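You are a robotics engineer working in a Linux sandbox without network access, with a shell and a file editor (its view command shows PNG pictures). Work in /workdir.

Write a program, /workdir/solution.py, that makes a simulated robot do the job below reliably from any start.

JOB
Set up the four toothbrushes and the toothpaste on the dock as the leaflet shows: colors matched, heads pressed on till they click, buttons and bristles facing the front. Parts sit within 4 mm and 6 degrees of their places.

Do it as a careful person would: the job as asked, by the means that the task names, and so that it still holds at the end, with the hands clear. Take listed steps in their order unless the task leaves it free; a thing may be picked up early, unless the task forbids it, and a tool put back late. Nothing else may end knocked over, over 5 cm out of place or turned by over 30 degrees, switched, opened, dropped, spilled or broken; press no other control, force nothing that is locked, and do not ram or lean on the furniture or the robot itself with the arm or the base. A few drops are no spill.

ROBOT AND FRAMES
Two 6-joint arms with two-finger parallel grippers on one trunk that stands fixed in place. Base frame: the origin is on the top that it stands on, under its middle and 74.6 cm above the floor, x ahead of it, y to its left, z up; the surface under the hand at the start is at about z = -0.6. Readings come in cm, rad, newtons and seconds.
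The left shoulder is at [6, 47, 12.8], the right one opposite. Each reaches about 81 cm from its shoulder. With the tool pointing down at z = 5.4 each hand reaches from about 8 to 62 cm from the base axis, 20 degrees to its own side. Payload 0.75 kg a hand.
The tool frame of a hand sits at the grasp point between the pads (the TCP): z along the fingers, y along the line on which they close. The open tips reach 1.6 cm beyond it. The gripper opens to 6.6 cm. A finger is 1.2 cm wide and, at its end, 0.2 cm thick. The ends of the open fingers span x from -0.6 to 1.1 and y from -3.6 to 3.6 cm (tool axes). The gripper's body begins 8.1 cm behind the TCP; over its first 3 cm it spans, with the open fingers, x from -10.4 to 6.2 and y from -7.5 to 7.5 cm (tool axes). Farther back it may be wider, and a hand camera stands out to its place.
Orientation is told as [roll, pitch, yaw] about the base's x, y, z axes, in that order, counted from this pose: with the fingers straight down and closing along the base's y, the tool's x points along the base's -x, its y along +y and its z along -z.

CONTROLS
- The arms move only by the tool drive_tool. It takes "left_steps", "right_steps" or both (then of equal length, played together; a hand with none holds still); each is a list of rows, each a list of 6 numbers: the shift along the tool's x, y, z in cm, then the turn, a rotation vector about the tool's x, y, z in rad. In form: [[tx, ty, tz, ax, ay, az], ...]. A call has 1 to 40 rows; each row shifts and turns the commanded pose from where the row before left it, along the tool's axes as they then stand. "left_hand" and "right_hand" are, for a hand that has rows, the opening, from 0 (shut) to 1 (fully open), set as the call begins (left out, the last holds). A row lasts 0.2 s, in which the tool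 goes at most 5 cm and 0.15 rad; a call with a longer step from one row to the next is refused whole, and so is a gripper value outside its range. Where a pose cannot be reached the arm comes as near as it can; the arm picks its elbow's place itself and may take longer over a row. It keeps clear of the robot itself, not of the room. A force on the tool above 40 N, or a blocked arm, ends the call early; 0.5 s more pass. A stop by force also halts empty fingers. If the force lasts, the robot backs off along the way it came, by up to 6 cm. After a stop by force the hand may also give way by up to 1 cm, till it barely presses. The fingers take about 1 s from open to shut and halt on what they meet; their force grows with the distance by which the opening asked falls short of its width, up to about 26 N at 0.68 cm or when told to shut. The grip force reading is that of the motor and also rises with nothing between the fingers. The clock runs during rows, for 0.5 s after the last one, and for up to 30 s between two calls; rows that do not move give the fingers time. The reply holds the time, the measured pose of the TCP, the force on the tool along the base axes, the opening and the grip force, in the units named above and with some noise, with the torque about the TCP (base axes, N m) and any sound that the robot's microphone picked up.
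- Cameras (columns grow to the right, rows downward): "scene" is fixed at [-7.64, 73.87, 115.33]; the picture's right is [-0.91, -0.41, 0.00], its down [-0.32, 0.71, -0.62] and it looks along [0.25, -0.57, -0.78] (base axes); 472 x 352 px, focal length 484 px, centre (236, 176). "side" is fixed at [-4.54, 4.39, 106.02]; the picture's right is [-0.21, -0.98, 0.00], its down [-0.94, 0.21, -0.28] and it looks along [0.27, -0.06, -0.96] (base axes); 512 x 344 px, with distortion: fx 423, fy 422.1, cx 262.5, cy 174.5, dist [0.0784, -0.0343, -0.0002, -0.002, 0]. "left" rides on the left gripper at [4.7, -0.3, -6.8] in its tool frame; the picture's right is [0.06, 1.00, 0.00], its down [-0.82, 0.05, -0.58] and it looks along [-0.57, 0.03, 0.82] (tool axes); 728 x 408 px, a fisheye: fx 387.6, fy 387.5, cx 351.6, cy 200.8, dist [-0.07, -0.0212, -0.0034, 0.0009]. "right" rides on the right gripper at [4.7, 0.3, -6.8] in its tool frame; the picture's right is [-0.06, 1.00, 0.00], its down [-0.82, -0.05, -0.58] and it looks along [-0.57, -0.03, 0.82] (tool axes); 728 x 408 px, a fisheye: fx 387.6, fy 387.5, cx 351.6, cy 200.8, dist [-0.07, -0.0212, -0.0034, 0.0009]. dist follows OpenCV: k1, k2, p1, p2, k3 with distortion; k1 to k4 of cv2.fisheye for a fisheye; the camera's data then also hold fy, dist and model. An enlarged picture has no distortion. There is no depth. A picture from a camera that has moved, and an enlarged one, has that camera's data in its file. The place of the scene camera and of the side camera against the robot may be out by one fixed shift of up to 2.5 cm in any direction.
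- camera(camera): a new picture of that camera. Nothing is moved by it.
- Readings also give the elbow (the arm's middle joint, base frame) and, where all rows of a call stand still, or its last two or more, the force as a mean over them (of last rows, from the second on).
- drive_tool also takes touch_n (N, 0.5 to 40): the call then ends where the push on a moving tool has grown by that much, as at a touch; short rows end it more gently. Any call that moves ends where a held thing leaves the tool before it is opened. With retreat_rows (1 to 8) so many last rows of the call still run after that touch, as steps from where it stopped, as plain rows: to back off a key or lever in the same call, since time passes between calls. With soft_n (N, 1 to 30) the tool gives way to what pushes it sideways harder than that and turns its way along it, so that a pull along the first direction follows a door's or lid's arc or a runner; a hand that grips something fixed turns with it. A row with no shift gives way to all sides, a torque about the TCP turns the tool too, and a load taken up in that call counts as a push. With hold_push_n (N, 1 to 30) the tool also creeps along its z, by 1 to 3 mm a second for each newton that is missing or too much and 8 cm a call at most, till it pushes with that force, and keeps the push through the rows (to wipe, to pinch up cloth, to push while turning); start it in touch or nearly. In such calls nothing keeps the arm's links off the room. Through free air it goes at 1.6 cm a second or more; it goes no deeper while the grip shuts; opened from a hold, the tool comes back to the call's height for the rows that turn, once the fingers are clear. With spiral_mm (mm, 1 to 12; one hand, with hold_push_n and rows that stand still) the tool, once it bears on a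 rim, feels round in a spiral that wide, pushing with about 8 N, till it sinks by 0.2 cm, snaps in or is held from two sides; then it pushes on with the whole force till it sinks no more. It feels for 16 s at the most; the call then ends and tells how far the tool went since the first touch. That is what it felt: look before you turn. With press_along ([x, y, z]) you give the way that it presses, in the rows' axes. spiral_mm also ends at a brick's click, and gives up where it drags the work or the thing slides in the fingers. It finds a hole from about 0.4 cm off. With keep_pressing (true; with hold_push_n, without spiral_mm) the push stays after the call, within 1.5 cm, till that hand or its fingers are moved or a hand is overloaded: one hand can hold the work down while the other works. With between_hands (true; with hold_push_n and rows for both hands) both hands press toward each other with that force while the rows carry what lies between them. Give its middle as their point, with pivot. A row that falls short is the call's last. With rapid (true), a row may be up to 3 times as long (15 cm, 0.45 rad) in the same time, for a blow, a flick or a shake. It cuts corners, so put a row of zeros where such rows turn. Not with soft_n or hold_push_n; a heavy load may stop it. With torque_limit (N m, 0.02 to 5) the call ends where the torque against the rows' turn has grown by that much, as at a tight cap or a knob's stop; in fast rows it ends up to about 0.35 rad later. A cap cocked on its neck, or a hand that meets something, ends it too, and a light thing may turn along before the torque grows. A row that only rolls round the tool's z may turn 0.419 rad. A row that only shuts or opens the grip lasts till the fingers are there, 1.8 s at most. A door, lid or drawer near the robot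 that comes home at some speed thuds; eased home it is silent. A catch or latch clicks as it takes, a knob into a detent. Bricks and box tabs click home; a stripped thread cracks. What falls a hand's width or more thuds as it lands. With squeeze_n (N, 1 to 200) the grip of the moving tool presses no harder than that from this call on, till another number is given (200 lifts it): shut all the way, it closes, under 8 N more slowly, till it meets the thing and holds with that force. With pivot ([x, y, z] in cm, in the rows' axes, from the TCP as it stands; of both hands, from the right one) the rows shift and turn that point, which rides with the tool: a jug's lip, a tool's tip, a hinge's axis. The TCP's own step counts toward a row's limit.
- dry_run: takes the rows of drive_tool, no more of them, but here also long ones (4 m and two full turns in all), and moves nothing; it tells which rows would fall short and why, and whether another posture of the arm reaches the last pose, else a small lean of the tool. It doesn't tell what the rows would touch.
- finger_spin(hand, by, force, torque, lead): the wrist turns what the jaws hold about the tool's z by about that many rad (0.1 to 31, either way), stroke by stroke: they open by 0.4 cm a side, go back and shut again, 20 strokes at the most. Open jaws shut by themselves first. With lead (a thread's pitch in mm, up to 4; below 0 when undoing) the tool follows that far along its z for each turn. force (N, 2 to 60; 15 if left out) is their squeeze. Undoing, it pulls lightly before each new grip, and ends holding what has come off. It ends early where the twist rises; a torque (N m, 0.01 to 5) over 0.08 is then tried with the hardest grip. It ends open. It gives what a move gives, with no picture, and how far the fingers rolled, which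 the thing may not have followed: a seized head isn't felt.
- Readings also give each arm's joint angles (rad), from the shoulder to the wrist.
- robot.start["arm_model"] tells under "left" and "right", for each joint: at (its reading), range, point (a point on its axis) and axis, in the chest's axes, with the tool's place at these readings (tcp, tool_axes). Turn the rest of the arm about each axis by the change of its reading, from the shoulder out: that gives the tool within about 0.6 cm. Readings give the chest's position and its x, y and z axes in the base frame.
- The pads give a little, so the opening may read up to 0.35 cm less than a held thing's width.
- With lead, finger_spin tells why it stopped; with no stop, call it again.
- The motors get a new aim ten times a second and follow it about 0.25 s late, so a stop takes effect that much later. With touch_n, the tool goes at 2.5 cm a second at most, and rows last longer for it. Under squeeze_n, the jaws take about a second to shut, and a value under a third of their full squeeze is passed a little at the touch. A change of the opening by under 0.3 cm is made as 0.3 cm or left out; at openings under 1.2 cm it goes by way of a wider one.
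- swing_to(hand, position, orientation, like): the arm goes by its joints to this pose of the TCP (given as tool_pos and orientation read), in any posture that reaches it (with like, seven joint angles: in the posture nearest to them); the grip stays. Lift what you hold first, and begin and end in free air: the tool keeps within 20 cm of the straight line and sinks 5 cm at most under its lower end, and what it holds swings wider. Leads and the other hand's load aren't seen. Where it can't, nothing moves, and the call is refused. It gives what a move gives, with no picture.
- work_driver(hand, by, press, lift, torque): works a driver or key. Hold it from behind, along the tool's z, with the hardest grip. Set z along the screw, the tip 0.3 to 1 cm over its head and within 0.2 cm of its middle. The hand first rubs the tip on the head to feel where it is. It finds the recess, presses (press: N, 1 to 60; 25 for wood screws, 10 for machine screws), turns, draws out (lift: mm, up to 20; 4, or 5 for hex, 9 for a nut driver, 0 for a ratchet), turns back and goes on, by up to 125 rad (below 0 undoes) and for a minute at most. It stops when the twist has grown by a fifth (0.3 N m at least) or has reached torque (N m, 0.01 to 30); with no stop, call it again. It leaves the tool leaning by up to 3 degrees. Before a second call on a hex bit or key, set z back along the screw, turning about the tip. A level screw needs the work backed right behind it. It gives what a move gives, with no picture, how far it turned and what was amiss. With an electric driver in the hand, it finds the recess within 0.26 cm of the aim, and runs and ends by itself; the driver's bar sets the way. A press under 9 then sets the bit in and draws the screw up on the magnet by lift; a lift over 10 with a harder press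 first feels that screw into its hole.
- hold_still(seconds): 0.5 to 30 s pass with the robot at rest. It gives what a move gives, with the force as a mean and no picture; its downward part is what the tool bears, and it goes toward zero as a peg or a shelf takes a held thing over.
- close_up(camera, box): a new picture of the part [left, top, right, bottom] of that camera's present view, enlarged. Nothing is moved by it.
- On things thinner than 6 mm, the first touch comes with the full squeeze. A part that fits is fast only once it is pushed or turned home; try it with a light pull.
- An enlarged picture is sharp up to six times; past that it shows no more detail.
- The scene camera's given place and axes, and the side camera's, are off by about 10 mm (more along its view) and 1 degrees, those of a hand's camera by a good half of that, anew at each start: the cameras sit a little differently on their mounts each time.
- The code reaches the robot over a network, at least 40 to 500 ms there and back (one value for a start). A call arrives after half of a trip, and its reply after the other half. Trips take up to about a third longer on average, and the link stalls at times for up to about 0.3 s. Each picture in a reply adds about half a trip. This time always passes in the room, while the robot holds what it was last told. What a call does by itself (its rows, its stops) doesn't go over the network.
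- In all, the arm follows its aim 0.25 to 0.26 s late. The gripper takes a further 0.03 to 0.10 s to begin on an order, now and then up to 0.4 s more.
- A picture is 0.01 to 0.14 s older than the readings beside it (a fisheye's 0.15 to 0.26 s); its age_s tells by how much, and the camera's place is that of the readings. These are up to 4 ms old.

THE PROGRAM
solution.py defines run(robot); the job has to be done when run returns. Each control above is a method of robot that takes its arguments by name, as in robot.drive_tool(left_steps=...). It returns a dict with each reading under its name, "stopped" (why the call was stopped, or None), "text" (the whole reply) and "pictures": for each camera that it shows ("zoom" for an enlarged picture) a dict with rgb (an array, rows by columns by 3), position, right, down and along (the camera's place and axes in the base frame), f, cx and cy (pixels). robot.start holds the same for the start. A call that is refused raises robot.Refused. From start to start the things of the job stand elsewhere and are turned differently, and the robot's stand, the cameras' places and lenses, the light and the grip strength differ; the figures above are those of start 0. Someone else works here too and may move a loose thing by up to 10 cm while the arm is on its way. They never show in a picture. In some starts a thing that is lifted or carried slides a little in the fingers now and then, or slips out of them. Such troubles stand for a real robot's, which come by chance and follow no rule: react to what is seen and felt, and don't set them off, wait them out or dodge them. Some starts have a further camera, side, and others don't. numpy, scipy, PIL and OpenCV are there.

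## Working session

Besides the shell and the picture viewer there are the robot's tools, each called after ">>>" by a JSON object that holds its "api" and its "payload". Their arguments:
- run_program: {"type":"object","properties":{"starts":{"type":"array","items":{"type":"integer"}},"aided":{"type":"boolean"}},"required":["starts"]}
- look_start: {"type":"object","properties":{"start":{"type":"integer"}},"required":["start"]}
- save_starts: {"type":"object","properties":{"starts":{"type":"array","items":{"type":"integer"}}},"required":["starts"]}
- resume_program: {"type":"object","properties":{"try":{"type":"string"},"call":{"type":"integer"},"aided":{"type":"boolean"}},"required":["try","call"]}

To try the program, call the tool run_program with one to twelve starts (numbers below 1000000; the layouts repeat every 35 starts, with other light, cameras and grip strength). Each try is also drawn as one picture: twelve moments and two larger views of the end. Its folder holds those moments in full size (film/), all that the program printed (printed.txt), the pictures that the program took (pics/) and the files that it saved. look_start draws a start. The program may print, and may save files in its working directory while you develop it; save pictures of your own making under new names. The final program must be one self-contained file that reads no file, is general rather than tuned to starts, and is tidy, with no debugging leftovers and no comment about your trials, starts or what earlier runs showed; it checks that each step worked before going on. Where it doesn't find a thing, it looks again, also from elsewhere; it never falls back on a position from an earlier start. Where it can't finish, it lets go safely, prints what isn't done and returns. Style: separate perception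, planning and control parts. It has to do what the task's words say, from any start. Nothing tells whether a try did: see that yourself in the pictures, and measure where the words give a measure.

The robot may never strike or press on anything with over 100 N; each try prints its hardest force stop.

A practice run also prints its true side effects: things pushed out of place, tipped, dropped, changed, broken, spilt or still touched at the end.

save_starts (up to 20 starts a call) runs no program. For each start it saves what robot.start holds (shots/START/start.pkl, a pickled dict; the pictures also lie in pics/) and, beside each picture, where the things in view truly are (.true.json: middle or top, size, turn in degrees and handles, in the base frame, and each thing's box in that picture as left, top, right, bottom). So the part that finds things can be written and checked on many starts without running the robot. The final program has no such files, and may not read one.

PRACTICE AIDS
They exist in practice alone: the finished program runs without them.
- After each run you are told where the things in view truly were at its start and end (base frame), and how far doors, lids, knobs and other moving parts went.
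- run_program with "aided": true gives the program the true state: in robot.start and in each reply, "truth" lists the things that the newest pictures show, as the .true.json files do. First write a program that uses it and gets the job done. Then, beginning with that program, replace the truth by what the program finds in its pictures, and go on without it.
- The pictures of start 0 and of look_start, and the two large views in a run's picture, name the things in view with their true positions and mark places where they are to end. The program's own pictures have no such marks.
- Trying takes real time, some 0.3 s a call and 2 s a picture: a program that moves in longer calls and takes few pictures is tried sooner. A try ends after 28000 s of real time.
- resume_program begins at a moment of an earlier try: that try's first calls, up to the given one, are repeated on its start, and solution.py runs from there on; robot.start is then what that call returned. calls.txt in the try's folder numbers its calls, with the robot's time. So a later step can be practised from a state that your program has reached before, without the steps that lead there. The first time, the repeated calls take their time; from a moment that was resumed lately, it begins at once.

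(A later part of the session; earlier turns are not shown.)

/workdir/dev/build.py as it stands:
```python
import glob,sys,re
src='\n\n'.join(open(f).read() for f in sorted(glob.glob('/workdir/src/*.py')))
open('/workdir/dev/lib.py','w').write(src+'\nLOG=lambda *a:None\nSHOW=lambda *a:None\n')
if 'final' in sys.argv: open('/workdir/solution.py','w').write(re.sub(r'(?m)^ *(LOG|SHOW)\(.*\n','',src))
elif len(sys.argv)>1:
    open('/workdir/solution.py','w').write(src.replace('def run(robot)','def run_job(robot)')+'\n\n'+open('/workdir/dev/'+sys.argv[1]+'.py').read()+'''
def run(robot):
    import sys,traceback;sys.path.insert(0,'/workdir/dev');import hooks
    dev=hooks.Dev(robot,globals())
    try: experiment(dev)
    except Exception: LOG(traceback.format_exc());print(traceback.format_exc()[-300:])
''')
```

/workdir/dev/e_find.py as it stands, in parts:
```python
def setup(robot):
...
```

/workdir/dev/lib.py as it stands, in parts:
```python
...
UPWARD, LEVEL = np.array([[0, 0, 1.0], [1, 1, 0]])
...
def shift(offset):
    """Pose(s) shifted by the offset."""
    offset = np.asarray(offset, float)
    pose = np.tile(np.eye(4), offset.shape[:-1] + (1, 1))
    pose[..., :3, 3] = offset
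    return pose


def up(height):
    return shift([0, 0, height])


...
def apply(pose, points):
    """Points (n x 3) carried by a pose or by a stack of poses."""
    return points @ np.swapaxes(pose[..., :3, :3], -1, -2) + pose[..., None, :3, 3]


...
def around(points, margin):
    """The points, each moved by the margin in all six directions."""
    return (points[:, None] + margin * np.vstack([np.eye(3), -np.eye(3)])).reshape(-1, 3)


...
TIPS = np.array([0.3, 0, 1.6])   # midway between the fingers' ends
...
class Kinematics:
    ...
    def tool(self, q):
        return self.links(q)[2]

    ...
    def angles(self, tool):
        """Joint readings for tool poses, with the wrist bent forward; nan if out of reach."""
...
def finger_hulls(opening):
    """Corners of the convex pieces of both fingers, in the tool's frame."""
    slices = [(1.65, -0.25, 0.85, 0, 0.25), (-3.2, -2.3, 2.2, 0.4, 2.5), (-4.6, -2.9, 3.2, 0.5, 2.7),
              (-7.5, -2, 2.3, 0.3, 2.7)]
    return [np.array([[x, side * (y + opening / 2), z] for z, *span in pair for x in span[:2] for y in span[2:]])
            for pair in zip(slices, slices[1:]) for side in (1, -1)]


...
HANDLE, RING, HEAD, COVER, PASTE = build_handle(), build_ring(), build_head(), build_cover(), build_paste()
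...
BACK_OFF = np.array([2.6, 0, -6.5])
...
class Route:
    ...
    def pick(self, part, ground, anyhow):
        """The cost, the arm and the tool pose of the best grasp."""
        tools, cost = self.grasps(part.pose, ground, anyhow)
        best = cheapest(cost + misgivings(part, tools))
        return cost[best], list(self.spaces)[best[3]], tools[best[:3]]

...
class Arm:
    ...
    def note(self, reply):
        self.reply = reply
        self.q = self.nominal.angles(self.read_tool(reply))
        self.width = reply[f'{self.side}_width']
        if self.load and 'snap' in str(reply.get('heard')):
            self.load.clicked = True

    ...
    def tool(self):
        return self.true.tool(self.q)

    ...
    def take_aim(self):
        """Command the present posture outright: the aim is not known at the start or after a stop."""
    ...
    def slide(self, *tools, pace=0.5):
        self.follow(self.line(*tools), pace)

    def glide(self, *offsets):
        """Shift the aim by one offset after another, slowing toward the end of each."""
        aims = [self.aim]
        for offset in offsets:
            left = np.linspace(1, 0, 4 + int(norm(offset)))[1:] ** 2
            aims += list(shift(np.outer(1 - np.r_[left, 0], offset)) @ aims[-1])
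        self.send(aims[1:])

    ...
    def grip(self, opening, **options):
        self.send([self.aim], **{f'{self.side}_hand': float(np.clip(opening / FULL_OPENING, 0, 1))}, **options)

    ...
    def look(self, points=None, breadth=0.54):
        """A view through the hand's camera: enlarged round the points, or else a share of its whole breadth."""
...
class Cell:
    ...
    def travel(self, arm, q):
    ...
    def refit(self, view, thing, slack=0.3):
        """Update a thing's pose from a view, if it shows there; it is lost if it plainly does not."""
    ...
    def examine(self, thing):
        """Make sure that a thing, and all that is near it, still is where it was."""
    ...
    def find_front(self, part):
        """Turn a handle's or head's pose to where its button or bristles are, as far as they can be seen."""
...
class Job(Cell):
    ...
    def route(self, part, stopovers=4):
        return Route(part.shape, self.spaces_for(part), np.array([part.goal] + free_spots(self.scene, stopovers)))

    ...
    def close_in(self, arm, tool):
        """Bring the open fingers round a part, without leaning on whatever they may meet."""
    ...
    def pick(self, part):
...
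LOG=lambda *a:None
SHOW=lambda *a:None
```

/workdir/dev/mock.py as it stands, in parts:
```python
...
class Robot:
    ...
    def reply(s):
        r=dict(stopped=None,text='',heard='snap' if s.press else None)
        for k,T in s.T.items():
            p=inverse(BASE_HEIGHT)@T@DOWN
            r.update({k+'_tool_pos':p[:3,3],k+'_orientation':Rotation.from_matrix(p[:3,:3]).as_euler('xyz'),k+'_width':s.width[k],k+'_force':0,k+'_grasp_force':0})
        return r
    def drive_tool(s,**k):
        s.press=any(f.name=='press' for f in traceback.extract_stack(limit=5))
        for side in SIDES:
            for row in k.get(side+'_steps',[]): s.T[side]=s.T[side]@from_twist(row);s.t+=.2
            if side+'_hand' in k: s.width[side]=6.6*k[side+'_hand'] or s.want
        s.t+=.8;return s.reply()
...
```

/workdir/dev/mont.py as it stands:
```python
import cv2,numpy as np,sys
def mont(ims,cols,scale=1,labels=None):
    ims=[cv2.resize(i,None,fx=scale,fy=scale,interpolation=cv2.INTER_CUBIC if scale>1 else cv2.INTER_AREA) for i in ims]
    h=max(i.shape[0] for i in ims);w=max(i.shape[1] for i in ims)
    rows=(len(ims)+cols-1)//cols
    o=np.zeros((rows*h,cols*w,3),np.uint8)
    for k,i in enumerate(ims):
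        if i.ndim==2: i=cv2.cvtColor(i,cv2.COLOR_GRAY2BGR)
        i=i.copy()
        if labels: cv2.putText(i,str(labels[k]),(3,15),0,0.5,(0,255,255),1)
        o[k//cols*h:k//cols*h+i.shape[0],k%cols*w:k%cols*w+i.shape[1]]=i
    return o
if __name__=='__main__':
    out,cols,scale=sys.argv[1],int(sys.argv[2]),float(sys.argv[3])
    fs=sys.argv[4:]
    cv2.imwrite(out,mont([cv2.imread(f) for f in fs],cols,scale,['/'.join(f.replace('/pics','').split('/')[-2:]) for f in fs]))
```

```bash
cd /workdir/dev; cat ../src/70_control.py; awk '$1>=527 && $1<=536 || $1>=593 && $1<=601' ../runs/042_start22/log.txt | cut -c1-160
```

```text
# ======================================================================================
# Control
# ======================================================================================

class Softness:
    """Tells how far an arm's soft joints stop short of their aims, and learns it better with each move."""

    # For each joint, in mrad: outright, for each N m of weight, by friction, and by friction for each N m.
    USUAL = np.array([[0, 0, 2, 0], [0, 2.7, 5.2, 1.1], [0, 2.3, 3, 0.8], [0, 10, 2.5, 0], [0, 10, 2.5, 0], [0, 0, 2.4, 0]])

    def __init__(self, kinematics):
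        self.kinematics, self.rates = kinematics, self.USUAL / 1000
        self.information = np.eye(4) * (2.5 / (0.3 * self.USUAL + [1.5, 0.01, 0.5, 0.01]))[:, None] ** 2

    def strains(self, q, way):
        elbow, wrist, tool = self.kinematics.links(q[..., None, :] + np.vstack([np.eye(6), np.zeros(6)]) * 1e-4)
        energy = 0.088 * (elbow[..., 2, 3] - tool[..., 2, 0]) + 0.083 * wrist[..., 2, 3] + 0.034 * tool[..., 2, 3]
        torque = (energy[..., :6] - energy[..., 6:]) / 1e-4
        return np.stack(np.broadcast_arrays(1, torque, way, way * np.abs(torque)), -1)

    def aim(self, q, way):
        """The aim that brings joints which go the given ways to the angles q."""
        return q + (self.strains(q, way) * self.rates).sum(-1)

    def learn(self, q, way, shortfall):
        strains = self.strains(q, way)[..., None]
        self.information += strains @ strains.swapaxes(1, 2)
        self.rates += np.linalg.solve(self.information, strains)[..., 0] * np.clip(shortfall, -0.008, 0.008)[:, None]


class Arm:
    """One arm with its gripper and camera.  `aim` is the commanded pose of its tool, `q` the posture that is read."""

    def __init__(self, robot, side):
        self.robot, self.side = robot, side
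        self.lens = robot.start['pictures'][side]
        shoulder = np.add(robot.start['arm_model'][side]['point'][1], robot.start['chest position'])
        self.nominal = Kinematics(shoulder + BASE_HEIGHT[:3, 3], inverse(self.read_tool(robot.start)) @ read_camera(self.lens))
        self.true = self.nominal
        self.aim, self.way, self.softness = None, np.zeros(6), Softness(self.nominal)
        self.white = np.ones(3)
        self.load = self.in_hand = self.stance = None  # what it holds, its pose in the tool's frame, how it rested
        self.hitches = 0                               # how often putting this load down has failed
        self.note(robot.start)

    def read_tool(self, reply):
        pose = shift(reply[f'{self.side}_tool_pos'])
        pose[:3, :3] = Rotation.from_euler('xyz', reply[f'{self.side}_orientation']).as_matrix()
        return BASE_HEIGHT @ pose @ DOWN

    def note(self, reply):
        self.reply = reply
        self.q = self.nominal.angles(self.read_tool(reply))
        self.width = reply[f'{self.side}_width']
        if self.load and 'snap' in str(reply.get('heard')):
            self.load.clicked = True

    @property
    def tool(self):
        return self.true.tool(self.q)

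    @property
    def load_pose(self):
        return self.tool @ self.in_hand

    def take_aim(self):
        """Command the present posture outright: the aim is not known at the start or after a stop."""
        q = self.softness.aim(self.q, 0)
        self.aim = self.nominal.tool(q)
        pose = inverse(BASE_HEIGHT) @ self.aim @ DOWN
        try:
            self.note(self.robot.swing_to(
                hand=self.side, position=pose[:3, 3].tolist(), like=np.insert(q * MIRROR[self.side], 2, 0).tolist(),
                orientation=Rotation.from_matrix(pose[:3, :3]).as_euler('xyz').tolist()))
        except self.robot.Refused:
            self.aim = self.nominal.tool(self.q)

    def send(self, aims, **options):
        """Play the aims, each in one row unless that would be too long."""
        rows = []
        for aim in aims:
            step = to_twist(inverse(self.aim) @ aim)
            for left in range(1 + int(max(norm(step[:3]) / 4.8, norm(step[3:]) / 0.145)), 0, -1):
                step = to_twist(inverse(self.aim) @ aim) / left
                rows.append(step[:3].round(2).tolist() + step[3:].round(4).tolist())
                self.aim = self.aim @ from_twist(rows[-1])
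        for first in range(0, len(rows), 40):
            try:
                self.note(self.robot.drive_tool(**{f'{self.side}_steps': rows[first:first + 40]}, **options))
                reason = self.reply['stopped'] or 'out of reach' * ('out of reach' in self.reply['text'])
            except self.robot.Refused as refusal:
                reason = repr(refusal)
            if reason:
                self.take_aim()
                raise Setback(f'the {self.side} arm was stopped: {reason}')

    def follow(self, path, pace=1.0):
        """Go through the joint angles of a path, easing in and out."""
        path = np.vstack([np.linspace(a, b, 12, endpoint=False) for a, b in zip(path, path[1:])] + [path[-1]])
        poses = self.nominal.tool(path)
        steps = to_twist(inverse(poses[:-1]) @ poses[1:])
        effort = np.max([norm(steps[:, :3]) / 3.6, norm(steps[:, 3:]) / 0.115, np.abs(np.diff(path, axis=0)).max(1) / 0.2], 0)
        progress = np.r_[0, np.cumsum(effort + 1e-9)] / pace
        count = int(progress[-1] + 3)
        speeds = np.minimum(np.minimum(np.arange(1, count + 1) / 2, (count - 0.5 - np.arange(count)) / 3), 1)
        marks = np.r_[np.cumsum(speeds) / speeds.sum(), 1]
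        q = np.array([np.interp(marks * progress[-1], progress, joint) for joint in path.T]).T
        ways, turning_point = [], self.q
        for row in q:
            moved = np.abs(row - turning_point) > 0.001
            self.way = np.where(moved, np.sign(row - turning_point), self.way)
            turning_point = np.where(moved, row, turning_point)
            ways.append(self.way)
        self.send(self.nominal.tool(self.softness.aim(q, np.array(ways))))
        LOG('    short', self.side, pace, ((path[-1] - self.q) * 1000).round().astype(int), self.way.astype(int), (self.true.tool(path[-1]) - self.tool)[:3, 3].round(2))
        self.softness.learn(self.q, self.way, path[-1] - self.q)

    def line(self, *tools):
        """Joint angles along straight lines from the present pose through the given ones."""
        poses = np.vstack([between(a, b, np.linspace(0.2, 1, 5)) for a, b in zip((self.tool,) + tools, tools)])
        path = np.vstack([self.q, self.true.angles(poses)])
        if not np.abs(np.diff(path, axis=0)).max() < 0.7:
            raise Setback(f'the {self.side} arm cannot go straight there')
        return path

    def slide(self, *tools, pace=0.5):
        self.follow(self.line(*tools), pace)

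    def glide(self, *offsets):
        """Shift the aim by one offset after another, slowing toward the end of each."""
        aims = [self.aim]
        for offset in offsets:
            left = np.linspace(1, 0, 4 + int(norm(offset)))[1:] ** 2
            aims += list(shift(np.outer(1 - np.r_[left, 0], offset)) @ aims[-1])
        self.send(aims[1:])

    def come_again(self, retreat, correction):
        """Draw back and come the same way again, a little aside: on a short move alone the joints would stick."""
        self.glide(retreat + correction, -retreat)

    def give(self, force):
        """How far the hand yields to a force (N) from below."""
        return force * Softness.USUAL[:, 1] / 1000 @ self.true.levers(self.q, TIPS)[:, 2] ** 2 / 100

    def bear_down(self, tool, force):
        """Aim so that the hand, held in this pose, presses straight down with the force (N)."""
        q = self.true.angles(tool)
        torque = -force * self.true.levers(q, np.zeros(3))[:, 2] / 100
        self.way = np.sign(self.true.angles(up(-0.1) @ tool) - q) * (force > 0)
        aim = self.nominal.tool(self.softness.aim(q, self.way) + Softness.USUAL[:, 1] / 1000 * torque)
        self.send(between(self.aim, aim, [1 / 3, 2 / 3, 1]))

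    def grip(self, opening, **options):
        self.send([self.aim], **{f'{self.side}_hand': float(np.clip(opening / FULL_OPENING, 0, 1))}, **options)

    def balls(self):
        """Balls that cover the hand as it is, with its load."""
        balls = hand_balls(self.width)
        if self.load:
            heights = np.arange(0.35, self.load.shape.height, 1.0)
            balls = np.vstack([balls, np.c_[apply(self.in_hand, on_axis(heights)), self.load.shape.radius(heights)]])
        return balls

    def sees(self, q, points):
        """Which points the camera has in its picture, past the fingers and the load, from each of the postures."""
        window = View({'rgb': np.zeros((114, 142, 3)), 'f': 100, 'cx': 71, 'cy': 57}, self.true.mount, self.white)
        for corners in finger_hulls(self.width) + ([apply(self.in_hand, self.load.shape.corners)] if self.load else []):
            window.paint(window.free, corners, 0)
        return window.shows(apply(inverse(self.true.tool(q)), points))

    def look(self, points=None, breadth=0.54):
        """A view through the hand's camera: enlarged round the points, or else a share of its whole breadth."""
        height, width = self.lens['rgb'].shape[:2]
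        pixels = np.c_[self.lens['cx'] + np.array([-0.5, 0.5]) * breadth * width, [0, height]]
        if points is not None:
            local = apply(inverse(self.true.camera(self.q)), points)
            angle = np.minimum(np.arctan2(norm(local[:, :2]), local[:, 2]), 1.2)
            bent = angle * np.polyval([*self.lens['dist'][::-1], 1], angle ** 2)
            pixels = unit(local[:, :2]) * bent[:, None] * self.lens['f'] + [self.lens['cx'], self.lens['cy']]
        low = np.clip(pixels.min(0) - 8, 0, [width - 80, height - 80])
        high = np.clip(pixels.max(0) + 8, low + 80, [width, height])
        picture = self.robot.close_up(camera=self.side, box=[int(edge) for edge in (*low, *high)])['pictures']['zoom']
        self.q = self.nominal.angles(read_camera(picture) @ inverse(self.nominal.mount))
        view = View(picture, self.true.camera(self.q), self.white)
        for corners in finger_hulls(self.width):
            view.paint(view.free, apply(self.tool, corners), 0, 0.008 * view.f)
        return view


BASE_HEIGHT = up(0.6)


def read_camera(picture):
    pose = shift(picture['position'])
    pose[:3, :3] = Rotation.from_matrix(np.array([picture['right'], picture['down'], picture['along']]).T).as_matrix()
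    return BASE_HEIGHT @ pose
 527  965.1    72   refit pink head 0.875 1.0 [-0.005 -0.006 -0.044] tilt 92.7 | T [-0.   -0.04 -0.1 ] tilt 94
 527  965.1    72   front 0 17 1.612 -1.811
 527  965.1    72   from 103.031 -4.264
 527  965.1    72 PICK pink head 4.214 right 1 pitch 67.325 [ 26.255 -49.683   1.95 ] [-0.487 -0.299  2.761  0.716  0.608 -1.666]
 529  971.5    72     short right 1 [-6 -8  7 -5  7  2] [-1 -1  1  1 -1 -1] [-0.32  0.13 -0.09]
 530  971.5    72   refit pink head 0.932 1.0 [ 0.037 -0.003  0.237] tilt 94.4 | T [-0.05 -0.03 -0.22] tilt 94
 531  974.7    72     short right 0.3 [-7  0  7  0  1  0] [ 1  1  1  1 -1 -1] [-0.29  0.02 -0.16]
 532  978.2    72   at [ 0.201 -0.017 -0.125  0.005 -0.001 -0.007]
 533  979.2    72 ODD drive_tool ['stopped in row 1 (right hand): the force on the tool passed its limit at 56 N (the readings are from after the stop); the com
 536  984.1    72     short right 0.5 [  2   1  -4 -10   3   7] [-1 -1 -1 -1  1 -1] [-0.07 -0.06  0.01]
 536  984.1    72 SETBACK the right arm was stopped: stopped in row 1 (right hand): the force on the tool passed its limit at 56 N (the readings are from after 
 593 1078.9    77   refit orange head 0.766 1.0 [-0.006 -0.002  0.021] tilt 0.7 
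 593 1078.9    77   front 0 27 0.932 -0.363
 593 1078.9    77   from 0.965 61.605
 593 1078.9    77   fine -0.75 
 593 1078.9    77 PICK orange head 0.267 right 1 pitch 59.819 [ 28.302 -33.54    5.164] [ 0.145 -0.046  2.39   0.667  1.016 -2.166]
 595 1087.2    77     short right 1 [-2 -2 -1 -3  1 -1] [-1  1  1  1 -1 -1] [ 0.   -0.09  0.03]
 596 1087.2    77   refit orange head 0.856 1.0 [ 0.007  0.078 -0.021] tilt 0.5 
 597 1090.4    77     short right 0.3 [ 5 -2 -4 -8  0  3] [ 1  1  1  1 -1  1] [0.06 0.   0.07]
 597 1090.4    77   at [ 0.02   0.059  0.066  0.001 -0.007  0.008]
 598 1091.6    77 ODD drive_tool ['stopped in row 1 (right hand): the force on the tool passed its limit at 50 N (the readings are from after the stop); the com
 601 1095.8    77     short right 0.5 [-1  0 -1 -3  2  1] [-1 -1 -1 -1  1 -1] [-0.02 -0.07  0.  ]
 601 1095.8    77 SETBACK the right arm was stopped: stopped in row 1 (right hand): the force on the tool passed its limit at 50 N (the readings are from after 
```

```bash
cd /workdir/runs; grep -c "stopped in row" 03[6-9]*/log.txt 04*/log.txt | grep -v ":0" | tr '\n' ' '; echo; grep -H "stopped in row" 03[6-9]*/log.txt 040*/log.txt 042_start20/log.txt | grep ODD | sed -E 's/\(the readings.*//; s/the force on the tool passed its limit//' | cut -c1-140; for r in 039* 040* 042*; do echo -n "$r $(grep shut $r/log.txt | awk '{if($6>m)m=$6}END{print m}'); "; done; echo; sed -n '530,536p' 042_start22/calls.txt | cut -c1-250; grep shut 042_start22/log.txt | tail -8
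```

```text
036_start15/log.txt:2 039_start13/log.txt:2 039_start30/log.txt:18 039_start42/log.txt:2 040_start10/log.txt:2 040_start8/log.txt:1 042_start20/log.txt:4 042_start22/log.txt:18 042_start24/log.txt:6 
036_start15/log.txt: 197  355.4    43 ODD drive_tool ['stops so far: 1, the hardest at 52 N', 'stopped in row 13 (right hand):  at 52 N 
039_start13/log.txt: 565 1231.1    89 ODD drive_tool ['stopped in row 4 (right hand): the held thing left the tool; the commanded pose is no
039_start30/log.txt: 677 1013.1    87 ODD drive_tool ['stops so far: 1, the hardest at 41 N', 'stopped in row 14 (right hand):  at 41 N 
039_start30/log.txt: 690 1037.2    88 ODD drive_tool ['stops so far: 2, the hardest at 41 N', 'stopped in row 14 (right hand):  at 40 N 
039_start30/log.txt: 702 1056.9    89 ODD drive_tool ['stops so far: 3, the hardest at 45 N', 'stopped in row 14 (right hand):  at 45 N 
039_start30/log.txt: 716 1081.8    90 ODD drive_tool ['stops so far: 4, the hardest at 53 N', 'stopped in row 1 (right hand):  at 53 N 
039_start30/log.txt: 728 1100.9    91 ODD drive_tool ['stops so far: 5, the hardest at 54 N', 'stopped in row 13 (right hand):  at 54 N 
039_start30/log.txt: 742 1122.8    92 ODD drive_tool ['stops so far: 6, the hardest at 54 N', 'stopped in row 13 (right hand):  at 54 N 
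039_start30/log.txt: 755 1142.2    93 ODD drive_tool ['stops so far: 7, the hardest at 54 N', 'stopped in row 14 (right hand):  at 50 N 
039_start30/log.txt: 767 1157.3    94 ODD drive_tool ['stops so far: 8, the hardest at 54 N', 'stopped in row 8 (right hand):  at 45 N 
039_start30/log.txt: 781 1183.0    95 ODD drive_tool ['stops so far: 9, the hardest at 54 N', 'stopped in row 14 (right hand):  at 40 N 
039_start42/log.txt: 170  331.8    40 ODD drive_tool ['stopped in row 5 (right hand): the held thing left the tool; the commanded pose is no
040_start10/log.txt: 433 1028.3    97 ODD drive_tool ['stopped in row 5 (left hand): the held thing left the tool; the commanded pose is now
040_start8/log.txt: 120  230.3    30 ODD drive_tool ['stops so far: 1, the hardest at 66 N', 'stopped in row 15 (left hand):  at 66 N 
042_start20/log.txt: 890 1576.6   147 ODD drive_tool ['stopped in row 5 (left hand):  at 40 N 
042_start20/log.txt: 894 1584.6   148 ODD drive_tool ['stopped in row 21 (left hand):  at 40 N 
039_start13 30.8; 039_start17 ; 039_start29 33.4; 039_start30 33.4; 039_start36 26.6; 039_start39 26.8; 039_start42 33.7; 039_start9 33.3; 040_start10 33.6; 040_start11 31.5; 040_start14 33.5; 040_start16 33.5; 040_start17 29.4; 040_start18 33.5; 040_start19 29.5; 040_start30 33.6; 040_start32 26.5; 040_start8 30.4; 042_start20 33.7; 042_start21 33.7; 042_start22 29.7; 042_start23 33.6; 042_start24 33.7; 042_start26 31.8; 042_start27 31.5; 042_start33 29.7; 
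530 971.7 s close_up
531 974.7 s drive_tool
532 978.2 s drive_tool
533 979.2 s drive_tool
534 980.2 s swing_to
535 982.0 s drive_tool
536 984.1 s drive_tool
 476  884.5    68   shut 0.94 29.3
 505  935.5    70   shut 0.99 29.2
 546 1001.9    73   shut 0.99 28.8
 573 1049.6    75   shut 0.96 29.2
 624 1135.3    79   shut 0.96 28.9
 659 1190.0    82   shut 0.99 29.2
 754 1349.1    90   shut 0.91 29.0
 783 1403.0    92   shut 0.96 29.1
```

```bash
cd /workdir; grep "stopped in row" runs/042_start24/log.txt | grep ODD | cut -c1-140; python3 dev/mont.py view/a.png 3 0.7 runs/042_start22/v0527*.jpg runs/042_start22/v0530*.jpg runs/042_start22/v0591*.jpg runs/042_start22/v0593*.jpg runs/042_start22/v0596*.jpg runs/042_start22/v0619*.jpg
```

```text
 211  355.5    42 ODD drive_tool ['heard: thud', 'stopped in row 20 (left hand): the held thing left the tool; the commanded pose is now the
1100 1762.5   133 ODD drive_tool ['stopped in row 6 (right hand): the held thing left the tool; the commanded pose is now the measured one']
1126 1801.9   136 ODD drive_tool ['stopped in row 8 (right hand): the held thing left the tool; the commanded pose is now the measured one']
```

View /workdir/view/a.png

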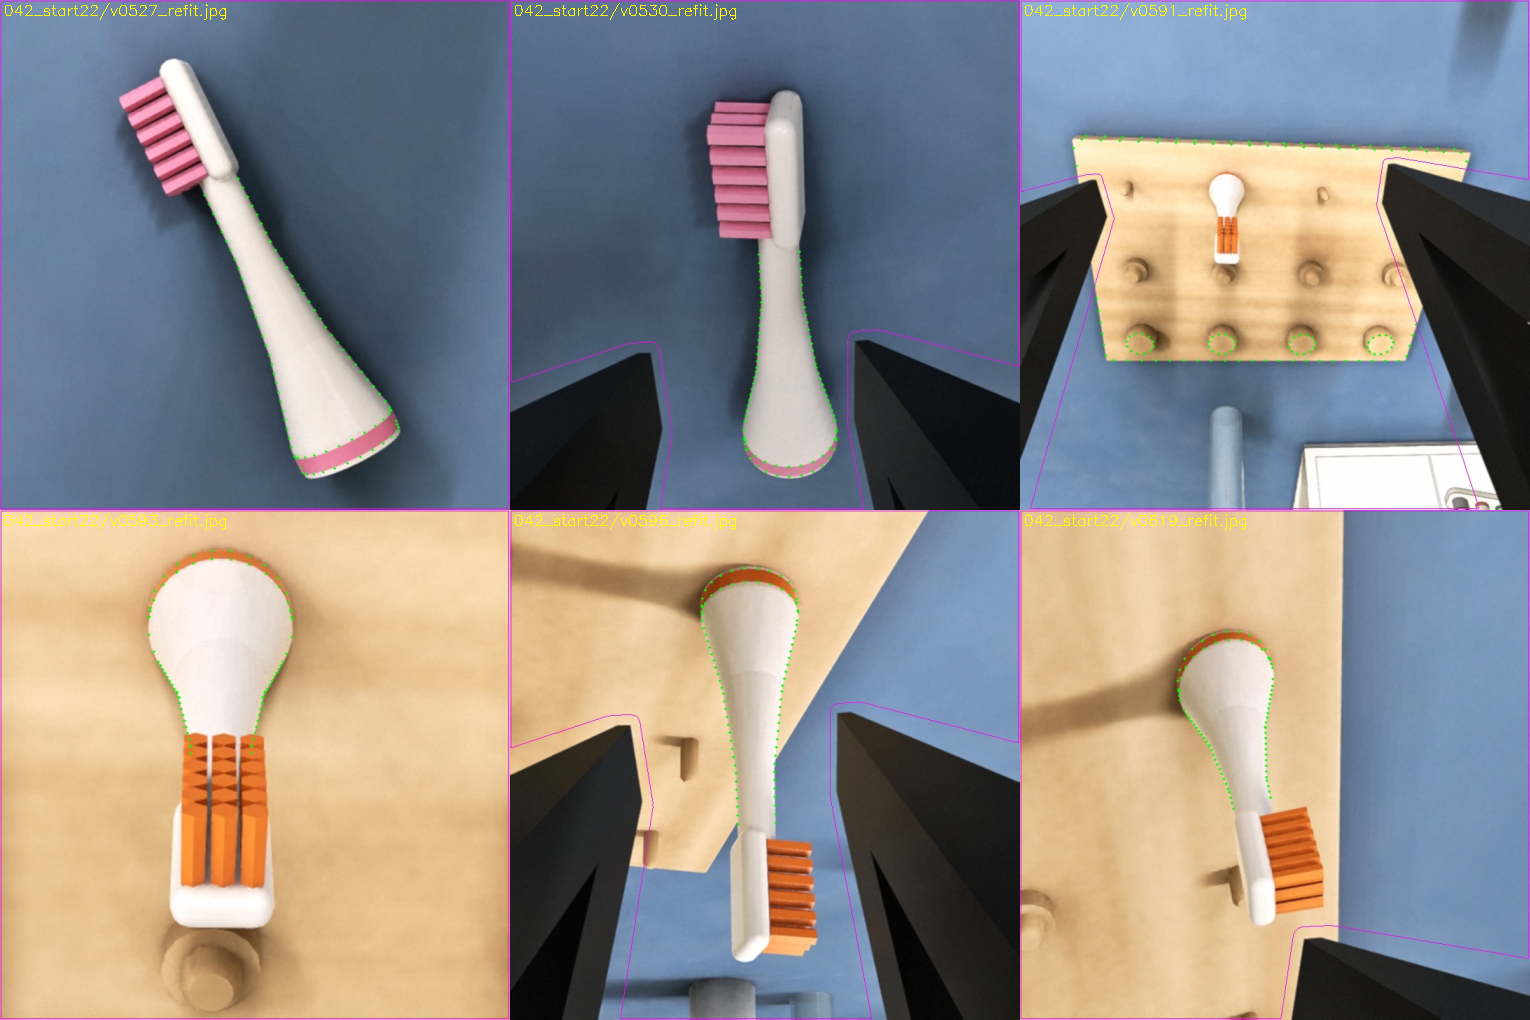

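```bash
cd /workdir; cat dev/e_find.py dev/e_step.py; cat dev/resume.txt; grep -m2 CHECKP runs/042_start22/log.txt; cat src/05_arm.py | sed -n 1,80p
```

```text
def setup(robot):
    c=DEV.load()
    if c: DEV.W=c.W;return c
    c=Job(robot);c.wake();views=c.calibrate();c.W=None
    if robot.start.get('truth'):
        d=[t for t in robot.start['truth'] if 'dock' in t['name']][0];c.W=c.scene.dock.pose@inverse(upright(*d['centre'][:2],d['yaw']*DEG,d['centre'][2]-2.1))
    DEV.W=c.W
    try: c.search(views)
    finally:
        for p in c.scene.parts: LOG('FOUND',p.name,*([p.middle.round(1),round(tilt_of(p.pose)/DEG),DEV.compare(p,p.pose)] if p.pose is not None else []))
    DEV.save(c,'setup');return c
def experiment(robot): setup(robot)
exec(open('/workdir/dev/e_find.py').read())
def experiment(robot):
    c=setup(robot)
    n=eval(open('/workdir/dev/steps.txt').read())
    if n==5: c.do_all();c.withdraw();LOG('END',[p.name for p in c.scene.parts if not p.done]);print('END')
    else:
        for i in n: c.do_step(c.scene.steps[i])
/workdir/runs/021_start5/cp0259.pkl
 103  182.9    25 CHECKPOINT setup
 137  241.3    28 CHECKPOINT orange handle
# Joint angles are kept in the right arm's sense; MIRROR turns an arm's readings into that.
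SIDES = ('left', 'right')
MIRROR = {'left': np.array([-1, 1, 1, -1, 1, -1]), 'right': np.ones(6)}
# The ranges leave out the stretched elbow and the straight wrist, where the tool cannot be steered.
JOINT_LOW = np.array([-2.0, -1.7, 0.45, -2.95, 0.22, -2.95])
JOINT_HIGH = np.array([2.0, 1.17, 2.95, 2.95, 2.15, 2.95])
UPPER_ARM, FOREARM, HAND_LENGTH = np.array([5.955, 0, 30.0]), 30.0, 19.97
FULL_OPENING = 6.6
PINCH = np.array([0.3, 0, 0.7])  # where the pads hold a thing, in the tool's frame
TIPS = np.array([0.3, 0, 1.6])   # midway between the fingers' ends
DOWN = turn(1, np.pi)


class Kinematics:
    """An arm's geometry, with its errors: joint offsets and twists of its base and of its camera's mount."""

    ERROR_SIZES = np.repeat([0.015, 0.05, 0.6, 0.01, 0.6, 0.008], 3)

    def __init__(self, shoulder, mount, errors=np.zeros(18)):
        self.offsets = errors[:6]
        self.base = shift(shoulder) @ from_twist(errors[6:12])
        self.mount = mount @ from_twist(errors[12:])

    def links(self, q):
        """Poses of the elbow, the wrist and the tool for joint readings (... x 6)."""
        q = q + self.offsets
        elbow = self.base @ turn(2, q[..., 0]) @ turn(1, q[..., 1]) @ shift(UPPER_ARM)
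        wrist = elbow @ turn(1, q[..., 2] - np.pi / 2) @ shift([FOREARM, 0, 0]) @ turn(0, q[..., 3])
        tool = wrist @ turn(1, q[..., 4]) @ turn(0, q[..., 5]) @ (turn(1, np.pi / 2) @ up(HAND_LENGTH))
        return elbow, wrist, tool

    def tool(self, q):
        return self.links(q)[2]

    def camera(self, q):
        return self.tool(q) @ self.mount

    def levers(self, q, point):
        """How a point that rides with the tool moves with each joint, in cm per rad."""
        places = apply(self.tool(q + np.vstack([np.eye(6), np.zeros(6)]) * 1e-4), point[None])[:, 0]
        return (places[:6] - places[6]) / 1e-4

    def angles(self, tool):
        """Joint readings for tool poses, with the wrist bent forward; nan if out of reach."""
        tool = inverse(self.base) @ tool
        wrist = tool[..., :3, 3] - HAND_LENGTH * tool[..., :3, 2]
        upper, crook, span = norm(UPPER_ARM), np.arctan2(UPPER_ARM[0], UPPER_ARM[2]), norm(wrist)
        span = np.where((span > 5) & (span < upper + FOREARM), span, np.nan)
        q0 = np.arctan2(wrist[..., 1], wrist[..., 0])
        q1 = (np.arccos(wrist[..., 2] / span) - crook
              - np.arccos((upper ** 2 + span ** 2 - FOREARM ** 2) / (2 * upper * span)))
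        q2 = np.arccos((span ** 2 - upper ** 2 - FOREARM ** 2) / (2 * upper * FOREARM)) + crook
        rest = turn(1, np.pi / 2 - q1 - q2) @ turn(2, -q0) @ tool @ turn(1, -np.pi / 2)
        return np.stack([q0, q1, q2, np.arctan2(rest[..., 1, 0], -rest[..., 2, 0]),
                         np.arccos(np.clip(rest[..., 0, 0], -1, 1)),
                         np.arctan2(rest[..., 0, 1], rest[..., 0, 2])], -1) - self.offsets


def hand_balls(opening, closing=None):
    """Balls (x, y, z, r) in the tool's frame that cover the hand, and its fingertips' way to a smaller opening."""
    finger = np.array([[0, 0.12, 1.42, 0.2], [0.6, 0.12, 1.42, 0.2], [-0.15, 0.3, 0.9, 0.35], [0.65, 0.3, 0.9, 0.35],
                       [-0.35, 0.5, 0.1, 0.5], [0.7, 0.5, 0.1, 0.5], [-0.6, 0.85, -1, 0.75], [0.8, 0.85, -1, 0.75],
                       [-1, 1.3, -2.5, 1.05], [1, 1.3, -2.5, 1.05], [-1.6, 1.65, -4.5, 1.3], [1.9, 1.65, -4.5, 1.3],
                       [-0.9, 1.7, -6.7, 1.4], [1.1, 1.7, -6.7, 1.4]])
    closing = closing or opening
    half = np.vstack([finger + [0, opening / 2, 0, 0], finger[:4] + [0, closing / 2, 0, 0],
                      finger[:2].mean(0) + [0, (opening + closing) / 4, 0, 0],
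                      [[-0.6, 6.3, -8.9, 1.7], [0.9, 6.3, -8.9, 1.7], [0.1, 3.4, -9, 2.2], [-9.5, 1, -10.9, 2.2]]])
    in_sight = [3.4, 0, -4.6, 0.9]  # nothing may come right before the camera
    middle = [[5.1, 0, -8.2, 1.3], [3.2, 0, -8.5, 1], [-3.2, 0, -10, 2.2], [-6.3, 0, -11.3, 3], [-0.4, 0, -11.3, 3.6],
              [0, 0, -15.5, 3.7], [0, 0, -20, 4]]
    return np.vstack([half, half * [1, -1, 1, 1], middle, in_sight])


def finger_hulls(opening):
    """Corners of the convex pieces of both fingers, in the tool's frame."""
    slices = [(1.65, -0.25, 0.85, 0, 0.25), (-3.2, -2.3, 2.2, 0.4, 2.5), (-4.6, -2.9, 3.2, 0.5, 2.7),
              (-7.5, -2, 2.3, 0.3, 2.7)]
    return [np.array([[x, side * (y + opening / 2), z] for z, *span in pair for x in span[:2] for y in span[2:]])
            for pair in zip(slices, slices[1:]) for side in (1, -1)]
```

```bash
cd /workdir; echo /workdir/runs/042_start22/cp0103.pkl > dev/resume.txt; cat > dev/e_x.py <<'E'
exec(open('/workdir/dev/e_find.py').read())
def experiment(robot):
    c=setup(robot)
    part=[p for p in c.scene.parts if p.name=='pink head'][0]
    def st(tag,arm): LOG('X',tag,arm.width,arm.reply['right_grasp_force'],arm.reply['right_force'],arm.reply['right_wrist_torque'],apply(arm.tool,TIPS[None])[0])
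    for mode in ('full','soft','high','steps'):
        c.examine(part);c.find_front(part)
        plan=c.route(part,0).pick(part,c.scene.ground,False);arm,tool=c.arms[plan[1]],plan[2]
        if mode=='high': tool=up(0.25)@tool
        arm.grip(2.3);c.travel(arm,arm.true.angles(tool@shift(BACK_OFF)));st(mode+' off',arm)
        c.close_in(arm,tool);st('at',arm);SHOW('at',arm.look(around(part.corners,1)),(HEAD,part.pose))
        try:
            if mode=='soft': arm.grip(0,squeeze_n=7);st('soft',arm)
            if mode=='steps':
                for w in (1.7,1.2): arm.grip(w);st('step',arm)
            arm.note(robot.drive_tool(right_steps=[[0]*6],right_hand=0,squeeze_n=200));st('shut',arm)
            SHOW('shut',arm.look(around(part.corners,1)),(HEAD,part.pose))
            if arm.reply['stopped']: arm.take_aim()
        except Setback as s: LOG('X',s)
        arm.grip(2.3);arm.slide(tool@shift(BACK_OFF))
E
python3 dev/build.py e_x
```

```text
(no output)
```

>>> {"api": "resume_program", "payload": {"try": "042_start22", "call": 103, "aided": true}}

```text
start 22: the program ran to its end; ended at 205 s after 10 calls; force stops 1, the hardest at 40 N; side effects: none; picture: runs/043_start22/film.png
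truly, at the start (base frame, cm): charging dock middle [33.4, -0.8, 1.9], turned -90.0 degrees; toothbrush handle middle [23.5, 29.9, 7.3], turned -103.0 degrees; marker ring middle [33.5, -33.2, 1.6], turned -91.0 degrees; head cover middle [43.7, -13.7, 4.0], turned 145.0 degrees; toothbrush handle middle [18.1, 11.0, 7.3], turned -81.0 degrees; marker ring middle [33.7, -22.2, 1.6], turned -91.0 degrees; head cover middle [15.1, -1.6, 4.0], turned -22.0 degrees; toothbrush handle middle [36.5, 35.9, 7.3], turned -100.0 degrees; marker ring middle [33.4, -38.6, 1.6], turned -91.0 degrees; head cover middle [48.6, -32.9, 4.0], turned 72.0 degrees; toothbrush handle middle [24.4, 19.5, 7.3], turned -114.0 degrees; marker ring middle [33.6, -27.7, 1.6], turned -91.0 degrees; head cover middle [15.3, -21.0, 4.0], turned 132.0 degrees; toothpaste dispenser middle [20.8, -2.8, 6.9], turned 14.0 degrees; brush head middle [28.1, -27.6, 4.4], turned -91.0 degrees; brush head middle [25.2, -50.1, 0.6], turned -78.0 degrees
truly, at the end (base frame, cm): charging dock middle [33.4, -0.8, 1.9], turned -90.0 degrees; toothbrush handle middle [23.5, 29.9, 7.3], turned -103.0 degrees; marker ring middle [33.5, -33.2, 1.6], turned -91.0 degrees; head cover middle [43.7, -13.7, 4.0], turned 145.0 degrees; toothbrush handle middle [18.1, 11.0, 7.3], turned -81.0 degrees; marker ring middle [33.7, -22.2, 1.6], turned -91.0 degrees; head cover middle [15.1, -1.6, 4.0], turned -22.0 degrees; toothbrush handle middle [36.5, 35.9, 7.3], turned -100.0 degrees; marker ring middle [33.4, -38.6, 1.6], turned -91.0 degrees; head cover middle [48.6, -32.9, 4.0], turned 72.0 degrees; toothbrush handle middle [24.4, 19.5, 7.3], turned -114.0 degrees; marker ring middle [33.6, -27.7, 1.6],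 turned -91.0 degrees; head cover middle [15.3, -21.0, 4.0], turned 132.0 degrees; toothpaste dispenser middle [20.8, -2.8, 6.9], turned 14.0 degrees; brush head middle [28.1, -27.6, 4.4], turned -91.0 degrees; brush head middle [25.2, -50.1, 0.6], turned -78.0 degrees
on.py", line 1526, in send
    raise Setback(f'the {self.side} arm was stopped: {reason}')
<run_path>.Setback: the right arm was stopped: stopped in row 14 (right hand): the force on the tool passed its limit at 40 N (the readings are from after the stop); the commanded pose is now the measured one
```

```bash
cd /workdir; cut -c1-200 runs/043_start22/log.txt | head -30; ls runs/043_start22 runs/043_start22/film
```

```text
 104  188.1     1     short left 1.0 [-10  -2   1   5  -1  -6] [ 1 -1 -1  1 -1 -1] [-0.02 -0.09 -0.  ]
 105  191.3     1     short right 1 [ 0 -3  0  1  0  5] [-1  1  1 -1 -1 -1] [-0.    0.02  0.05]
 106  191.3     1   refit wood tray 0.931 0.095 [0.191 0.248 0.062] tilt 0.0 
 107  191.3     1   refit pink head 0.902 1.0 [ 0.183 -0.101  0.014] tilt 93.1 | T [-0.04 -0.02 -0.15] tilt 94
 108  191.3     1   refit pink head 0.863 1.0 [0.001 0.003 0.016] tilt 92.7 | T [-0.04 -0.03 -0.19] tilt 94
 108  191.3     1   front 0 17 1.426 -1.766
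 108  191.3     1   from 107.574 -4.502
 110  197.9     2     short right 1 [-2 -1  0 -2  1  4] [-1 -1  1  1 -1 -1] [-0.03 -0.05  0.01]
 110  197.9     2 X full off 2.31 0.1 [5.7, -3.0, 1.5] [0.1, 0.27, 0.12] [ 22.609 -52.309   6.031]
 111  200.6     2     short right 0.3 [ 12  10  -3  -6 -12  15] [ 1  1  1  1 -1  1] [ 0.19  0.04 -0.14]
 112  204.3     2 ODD drive_tool ['stopped in row 14 (right hand): the force on the tool passed its limit at 40 N (the readings are from after the stop); the commanded pose is now the measured one']
 113  205.2     2 Traceback (most recent call last):
  File "solution.py", line 2317, in run
    try: experiment(dev)
         ~~~~~~~~~~^^^^^
  File "solution.py", line 2303, in experiment
    c.close_in(arm,tool);st('at',arm);SHOW('at',arm.look(around(part.corners,1)),(HEAD,part.pose))
    ~~~~~~~~~~^^^^^^^^^^
  File "solution.py", line 1994, in close_in
    arm.come_again(tool[:3, :3] @ BACK_OFF / 2, np.clip(miss(), -0.3, 0.3))
    ~~~~~~~~~~~~~~^^^^^^^^^^^^^^^^^^^^^^^^^^^^^^^^^^^^^^^^^^^^^^^^^^^^^^^^^
  File "solution.py", line 1570, in come_again
    self.glide(retreat + correction, -retreat)
    ~~~~~~~~~~^^^^^^^^^^^^^^^^^^^^^^^^^^^^^^^^
  File "solution.py", line 1566, in glide
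    self.send(aims[1:])
    ~~~~~~~~~^^^^^^^^^^
  File "solution.py", line 1526, in send
    raise Setback(f'the {self.side} arm was stopped: {reason}')
<run_path>.Setback: the right arm was stopped: stopped in row 14 (right hand): the force on the tool passed its limit at 40 N (the readings are from after the stop); the commanded pose is now the meas
runs/043_start22:
calls.txt
film
film.png
log.txt
pics
printed.txt
solution.py
v0106.pkl
v0106_refit.jpg
v0107.pkl
v0107_refit.jpg
v0108.pkl
v0108_refit.jpg

runs/043_start22/film:
00_0s.png
01_16s.png
02_36s.png
03_48s.png
04_67s.png
05_83s.png
06_105s.png
07_124s.png
08_141s.png
09_157s.png
10_191s.png
11_205s.png
```

View /workdir/runs/043_start22/film.png

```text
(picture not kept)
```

```bash
cd /workdir; cat > dev/e_x.py <<'E'
exec(open('/workdir/dev/e_find.py').read())
def experiment(robot):
    c=setup(robot)
    part=[p for p in c.scene.parts if p.name=='pink head'][0]
    def st(tag,arm): LOG('X',tag,arm.width,arm.reply['right_grasp_force'],arm.reply['right_force'],apply(arm.tool,TIPS[None])[0],apply(arm.tool,finger_hulls(arm.width)[0][:4])[:,2].min())
    for h in (0.9,0.6,0.4,0.25):
        c.examine(part);c.find_front(part)
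        plan=c.route(part,0).pick(part,c.scene.ground,False);arm,tool=c.arms[plan[1]],plan[2]
        tool=up(h)@tool
        arm.grip(2.3);c.travel(arm,arm.true.angles(tool@shift(BACK_OFF)));st('%s off'%h,arm)
        c.refit(arm.look(around(part.corners, 0.5)), part, 0.25)
        try:
            arm.slide(tool,pace=0.3);st('at',arm);c.refit(arm.look(around(part.corners,1)),part,0.25)
            if h==0.25:
                for i in range(6): arm.glide(-0.1*UPWARD);st('down',arm)
            else:
                arm.note(robot.drive_tool(right_steps=[[0]*6],right_hand=0,squeeze_n=200));st('shut',arm)
                SHOW('shut',arm.look(around(part.corners,1)),(HEAD,part.pose))
                if arm.reply['stopped']: arm.take_aim()
        except Setback as s: LOG('X',s);st('stop',arm)
        arm.grip(2.3);arm.slide(tool@shift(BACK_OFF))
E
python3 dev/build.py e_x
```

```text
(no output)
```

>>> {"api": "resume_program", "payload": {"try": "042_start22", "call": 103, "aided": true}}

```text
start 22: the program ran to its end; ended at 270 s after 60 calls; force stops 1, the hardest at 40 N; side effects: none; picture: runs/044_start22/film.png
truly, at the start (base frame, cm): charging dock middle [33.4, -0.8, 1.9], turned -90.0 degrees; toothbrush handle middle [23.5, 29.9, 7.3], turned -103.0 degrees; marker ring middle [33.5, -33.2, 1.6], turned -91.0 degrees; head cover middle [43.7, -13.7, 4.0], turned 145.0 degrees; toothbrush handle middle [18.1, 11.0, 7.3], turned -81.0 degrees; marker ring middle [33.7, -22.2, 1.6], turned -91.0 degrees; head cover middle [15.1, -1.6, 4.0], turned -22.0 degrees; toothbrush handle middle [36.5, 35.9, 7.3], turned -100.0 degrees; marker ring middle [33.4, -38.6, 1.6], turned -91.0 degrees; head cover middle [48.6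, -32.9, 4.0], turned 72.0 degrees; toothbrush handle middle [24.4, 19.5, 7.3], turned -114.0 degrees; marker ring middle [33.6, -27.7, 1.6], turned -91.0 degrees; head cover middle [15.3, -21.0, 4.0], turned 132.0 degrees; toothpaste dispenser middle [20.8, -2.8, 6.9], turned 14.0 degrees; brush head middle [28.1, -27.6, 4.4], turned -91.0 degrees; brush head middle [25.2, -50.1, 0.6], turned -78.0 degrees
truly, at the end (base frame, cm): charging dock middle [33.4, -0.8, 1.9], turned -90.0 degrees; toothbrush handle middle [23.5, 29.9, 7.3], turned -103.0 degrees; marker ring middle [33.5, -33.2, 1.6], turned -91.0 degrees; head cover middle [43.7, -13.7, 4.0], turned 145.0 degrees; toothbrush handle middle [18.1, 11.0, 7.3], turned -81.0 degrees; marker ring middle [33.7, -22.2, 1.6], turned -91.0 degrees; head cover middle [15.1, -1.6, 4.0], turned -22.0 degrees; toothbrush handle middle [36.5, 35.9, 7.3], turned -100.0 degrees; marker ring middle [33.4, -38.6, 1.6], turned -91.0 degrees; head cover middle [48.6, -32.9, 4.0], turned 72.0 degrees; toothbrush handle middle [24.4, 19.5, 7.3], turned -114.0 degrees; marker ring middle [33.6, -27.7, 1.6], turned -91.0 degrees; head cover middle [15.3, -21.0, 4.0], turned 132.0 degrees; toothpaste dispenser middle [20.8, -2.8, 6.9], turned 14.0 degrees; brush head middle [28.1, -27.6, 4.4], turned -91.0 degrees; brush head middle [25.2, -50.1, 0.6], turned -78.0 degrees
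```

```bash
cd /workdir; grep -E " X |ODD|refit pink" runs/044_start22/log.txt | cut -c18-150 | head -70
```

```text
   refit pink head 0.9 1.0 [ 0.169 -0.089  0.002] tilt 93.2 | T [-0.02 -0.03 -0.13] tilt 94
   refit pink head 0.863 1.0 [0.002 0.002 0.009] tilt 92.7 | T [-0.02 -0.04 -0.17] tilt 94
 X 0.9 off 2.31 0.0 [7.0, -2.8, 2.3] [ 22.575 -52.315   6.916] 6.752
   refit pink head 0.95 1.0 [0.009 0.003 0.118] tilt 93.6 | T [-0.04 -0.04 -0.23] tilt 94
 X at 2.31 0.1 [0.4, -1.5, 5.7] [ 25.723 -49.989   1.084] 0.922
   refit pink head 0.94 1.0 [-0.058 -0.035  0.03 ] tilt 94.5 | T [ 0.01 -0.   -0.2 ] tilt 94
 X shut 0.91 29.2 [-1.0, -1.8, 3.5] [ 25.697 -49.988   1.034] 0.869
   refit pink head 0.948 1.0 [ 0.022  0.02  -0.076] tilt 93.0 | T [ 0.   -0.03 -0.22] tilt 94
   refit pink head 0.94 1.0 [-0.009  0.002  0.01 ] tilt 92.5 | T [ 0.01 -0.02 -0.27] tilt 94
 X 0.6 off 2.26 0.0 [5.0, -1.7, 2.0] [ 22.596 -52.325   6.702] 6.53
   refit pink head 0.954 1.0 [0.044 0.019 0.006] tilt 93.3 | T [-0.04 -0.05 -0.22] tilt 94
 X at 2.26 0.0 [-1.7, -1.2, 4.7] [ 25.69  -50.033   0.769] 0.608
   refit pink head 0.943 1.0 [-0.033 -0.065  0.077] tilt 94.6 | T [-0.01  0.02 -0.21] tilt 94
 X shut 0.91 29.3 [-2.9, 0.1, 1.1] [ 25.697 -49.978   0.719] 0.556
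   refit pink head 0.952 1.0 [-0.038  0.107 -0.088] tilt 93.0 | T [ 0.03 -0.08 -0.23] tilt 94
   refit pink head 0.941 1.0 [-0.005  0.003 -0.007] tilt 92.5 | T [ 0.03 -0.07 -0.25] tilt 94
 X 0.4 off 2.26 0.1 [1.2, 0.6, 3.9] [ 22.554 -52.314   6.512] 6.339
   refit pink head 0.945 1.0 [ 0.051 -0.019  0.031] tilt 93.4 | T [-0.02 -0.06 -0.22] tilt 94
 X at 2.26 0.0 [-0.2, -1.4, 5.4] [ 25.739 -50.039   0.71 ] 0.541
   refit pink head 0.941 1.0 [-0.045 -0.047  0.054] tilt 94.7 | T [ 0.02 -0.01 -0.19] tilt 94
 X shut 0.91 28.4 [-1.8, -0.6, 7.1] [ 25.74  -49.959   0.7  ] 0.532
   refit pink head 0.953 1.0 [ 0.015  0.072 -0.037] tilt 93.6 | T [ 0.01 -0.09 -0.23] tilt 94
   refit pink head 0.948 1.0 [-0.001  0.001 -0.012] tilt 93.2 | T [ 0.01 -0.08 -0.24] tilt 94
 X 0.25 off 2.34 0.1 [6.7, -4.2, 2.4] [ 22.521 -52.366   6.317] 6.139
   refit pink head 0.953 1.0 [-0.    -0.012  0.021] tilt 93.7 | T [ 0.01 -0.07 -0.23] tilt 94
 X at 2.34 0.1 [0.1, -1.9, 5.5] [ 25.741 -49.961   0.516] 0.343
   refit pink head 0.935 1.0 [-0.009 -0.019  0.036] tilt 94.5 | T [ 0.01 -0.05 -0.21] tilt 94
 X down 2.34 0.3 [0.8, -3.0, 8.0] [ 25.761 -49.975   0.426] 0.251
 X down 2.37 0.2 [-2.7, -3.4, 16.0] [ 25.764 -49.987   0.417] 0.24
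 X down 2.39 1.8 [-5.9, -2.3, 23.8] [ 25.774 -49.997   0.407] 0.23
 X down 2.42 2.8 [-9.8, -3.5, 31.3] [ 25.778 -50.006   0.407] 0.226
 ODD drive_tool ['stopped in row 3 (right hand): the force on the tool passed its limit at 40 N (the readings are from after the stop
 X the right arm was stopped: stopped in row 3 (right hand): the force on the tool passed its limit at 40 N (the readings are from af
 X stop 2.37 1.3 [2.5, -1.0, -2.7] [ 25.766 -49.982   0.435] 0.256
```

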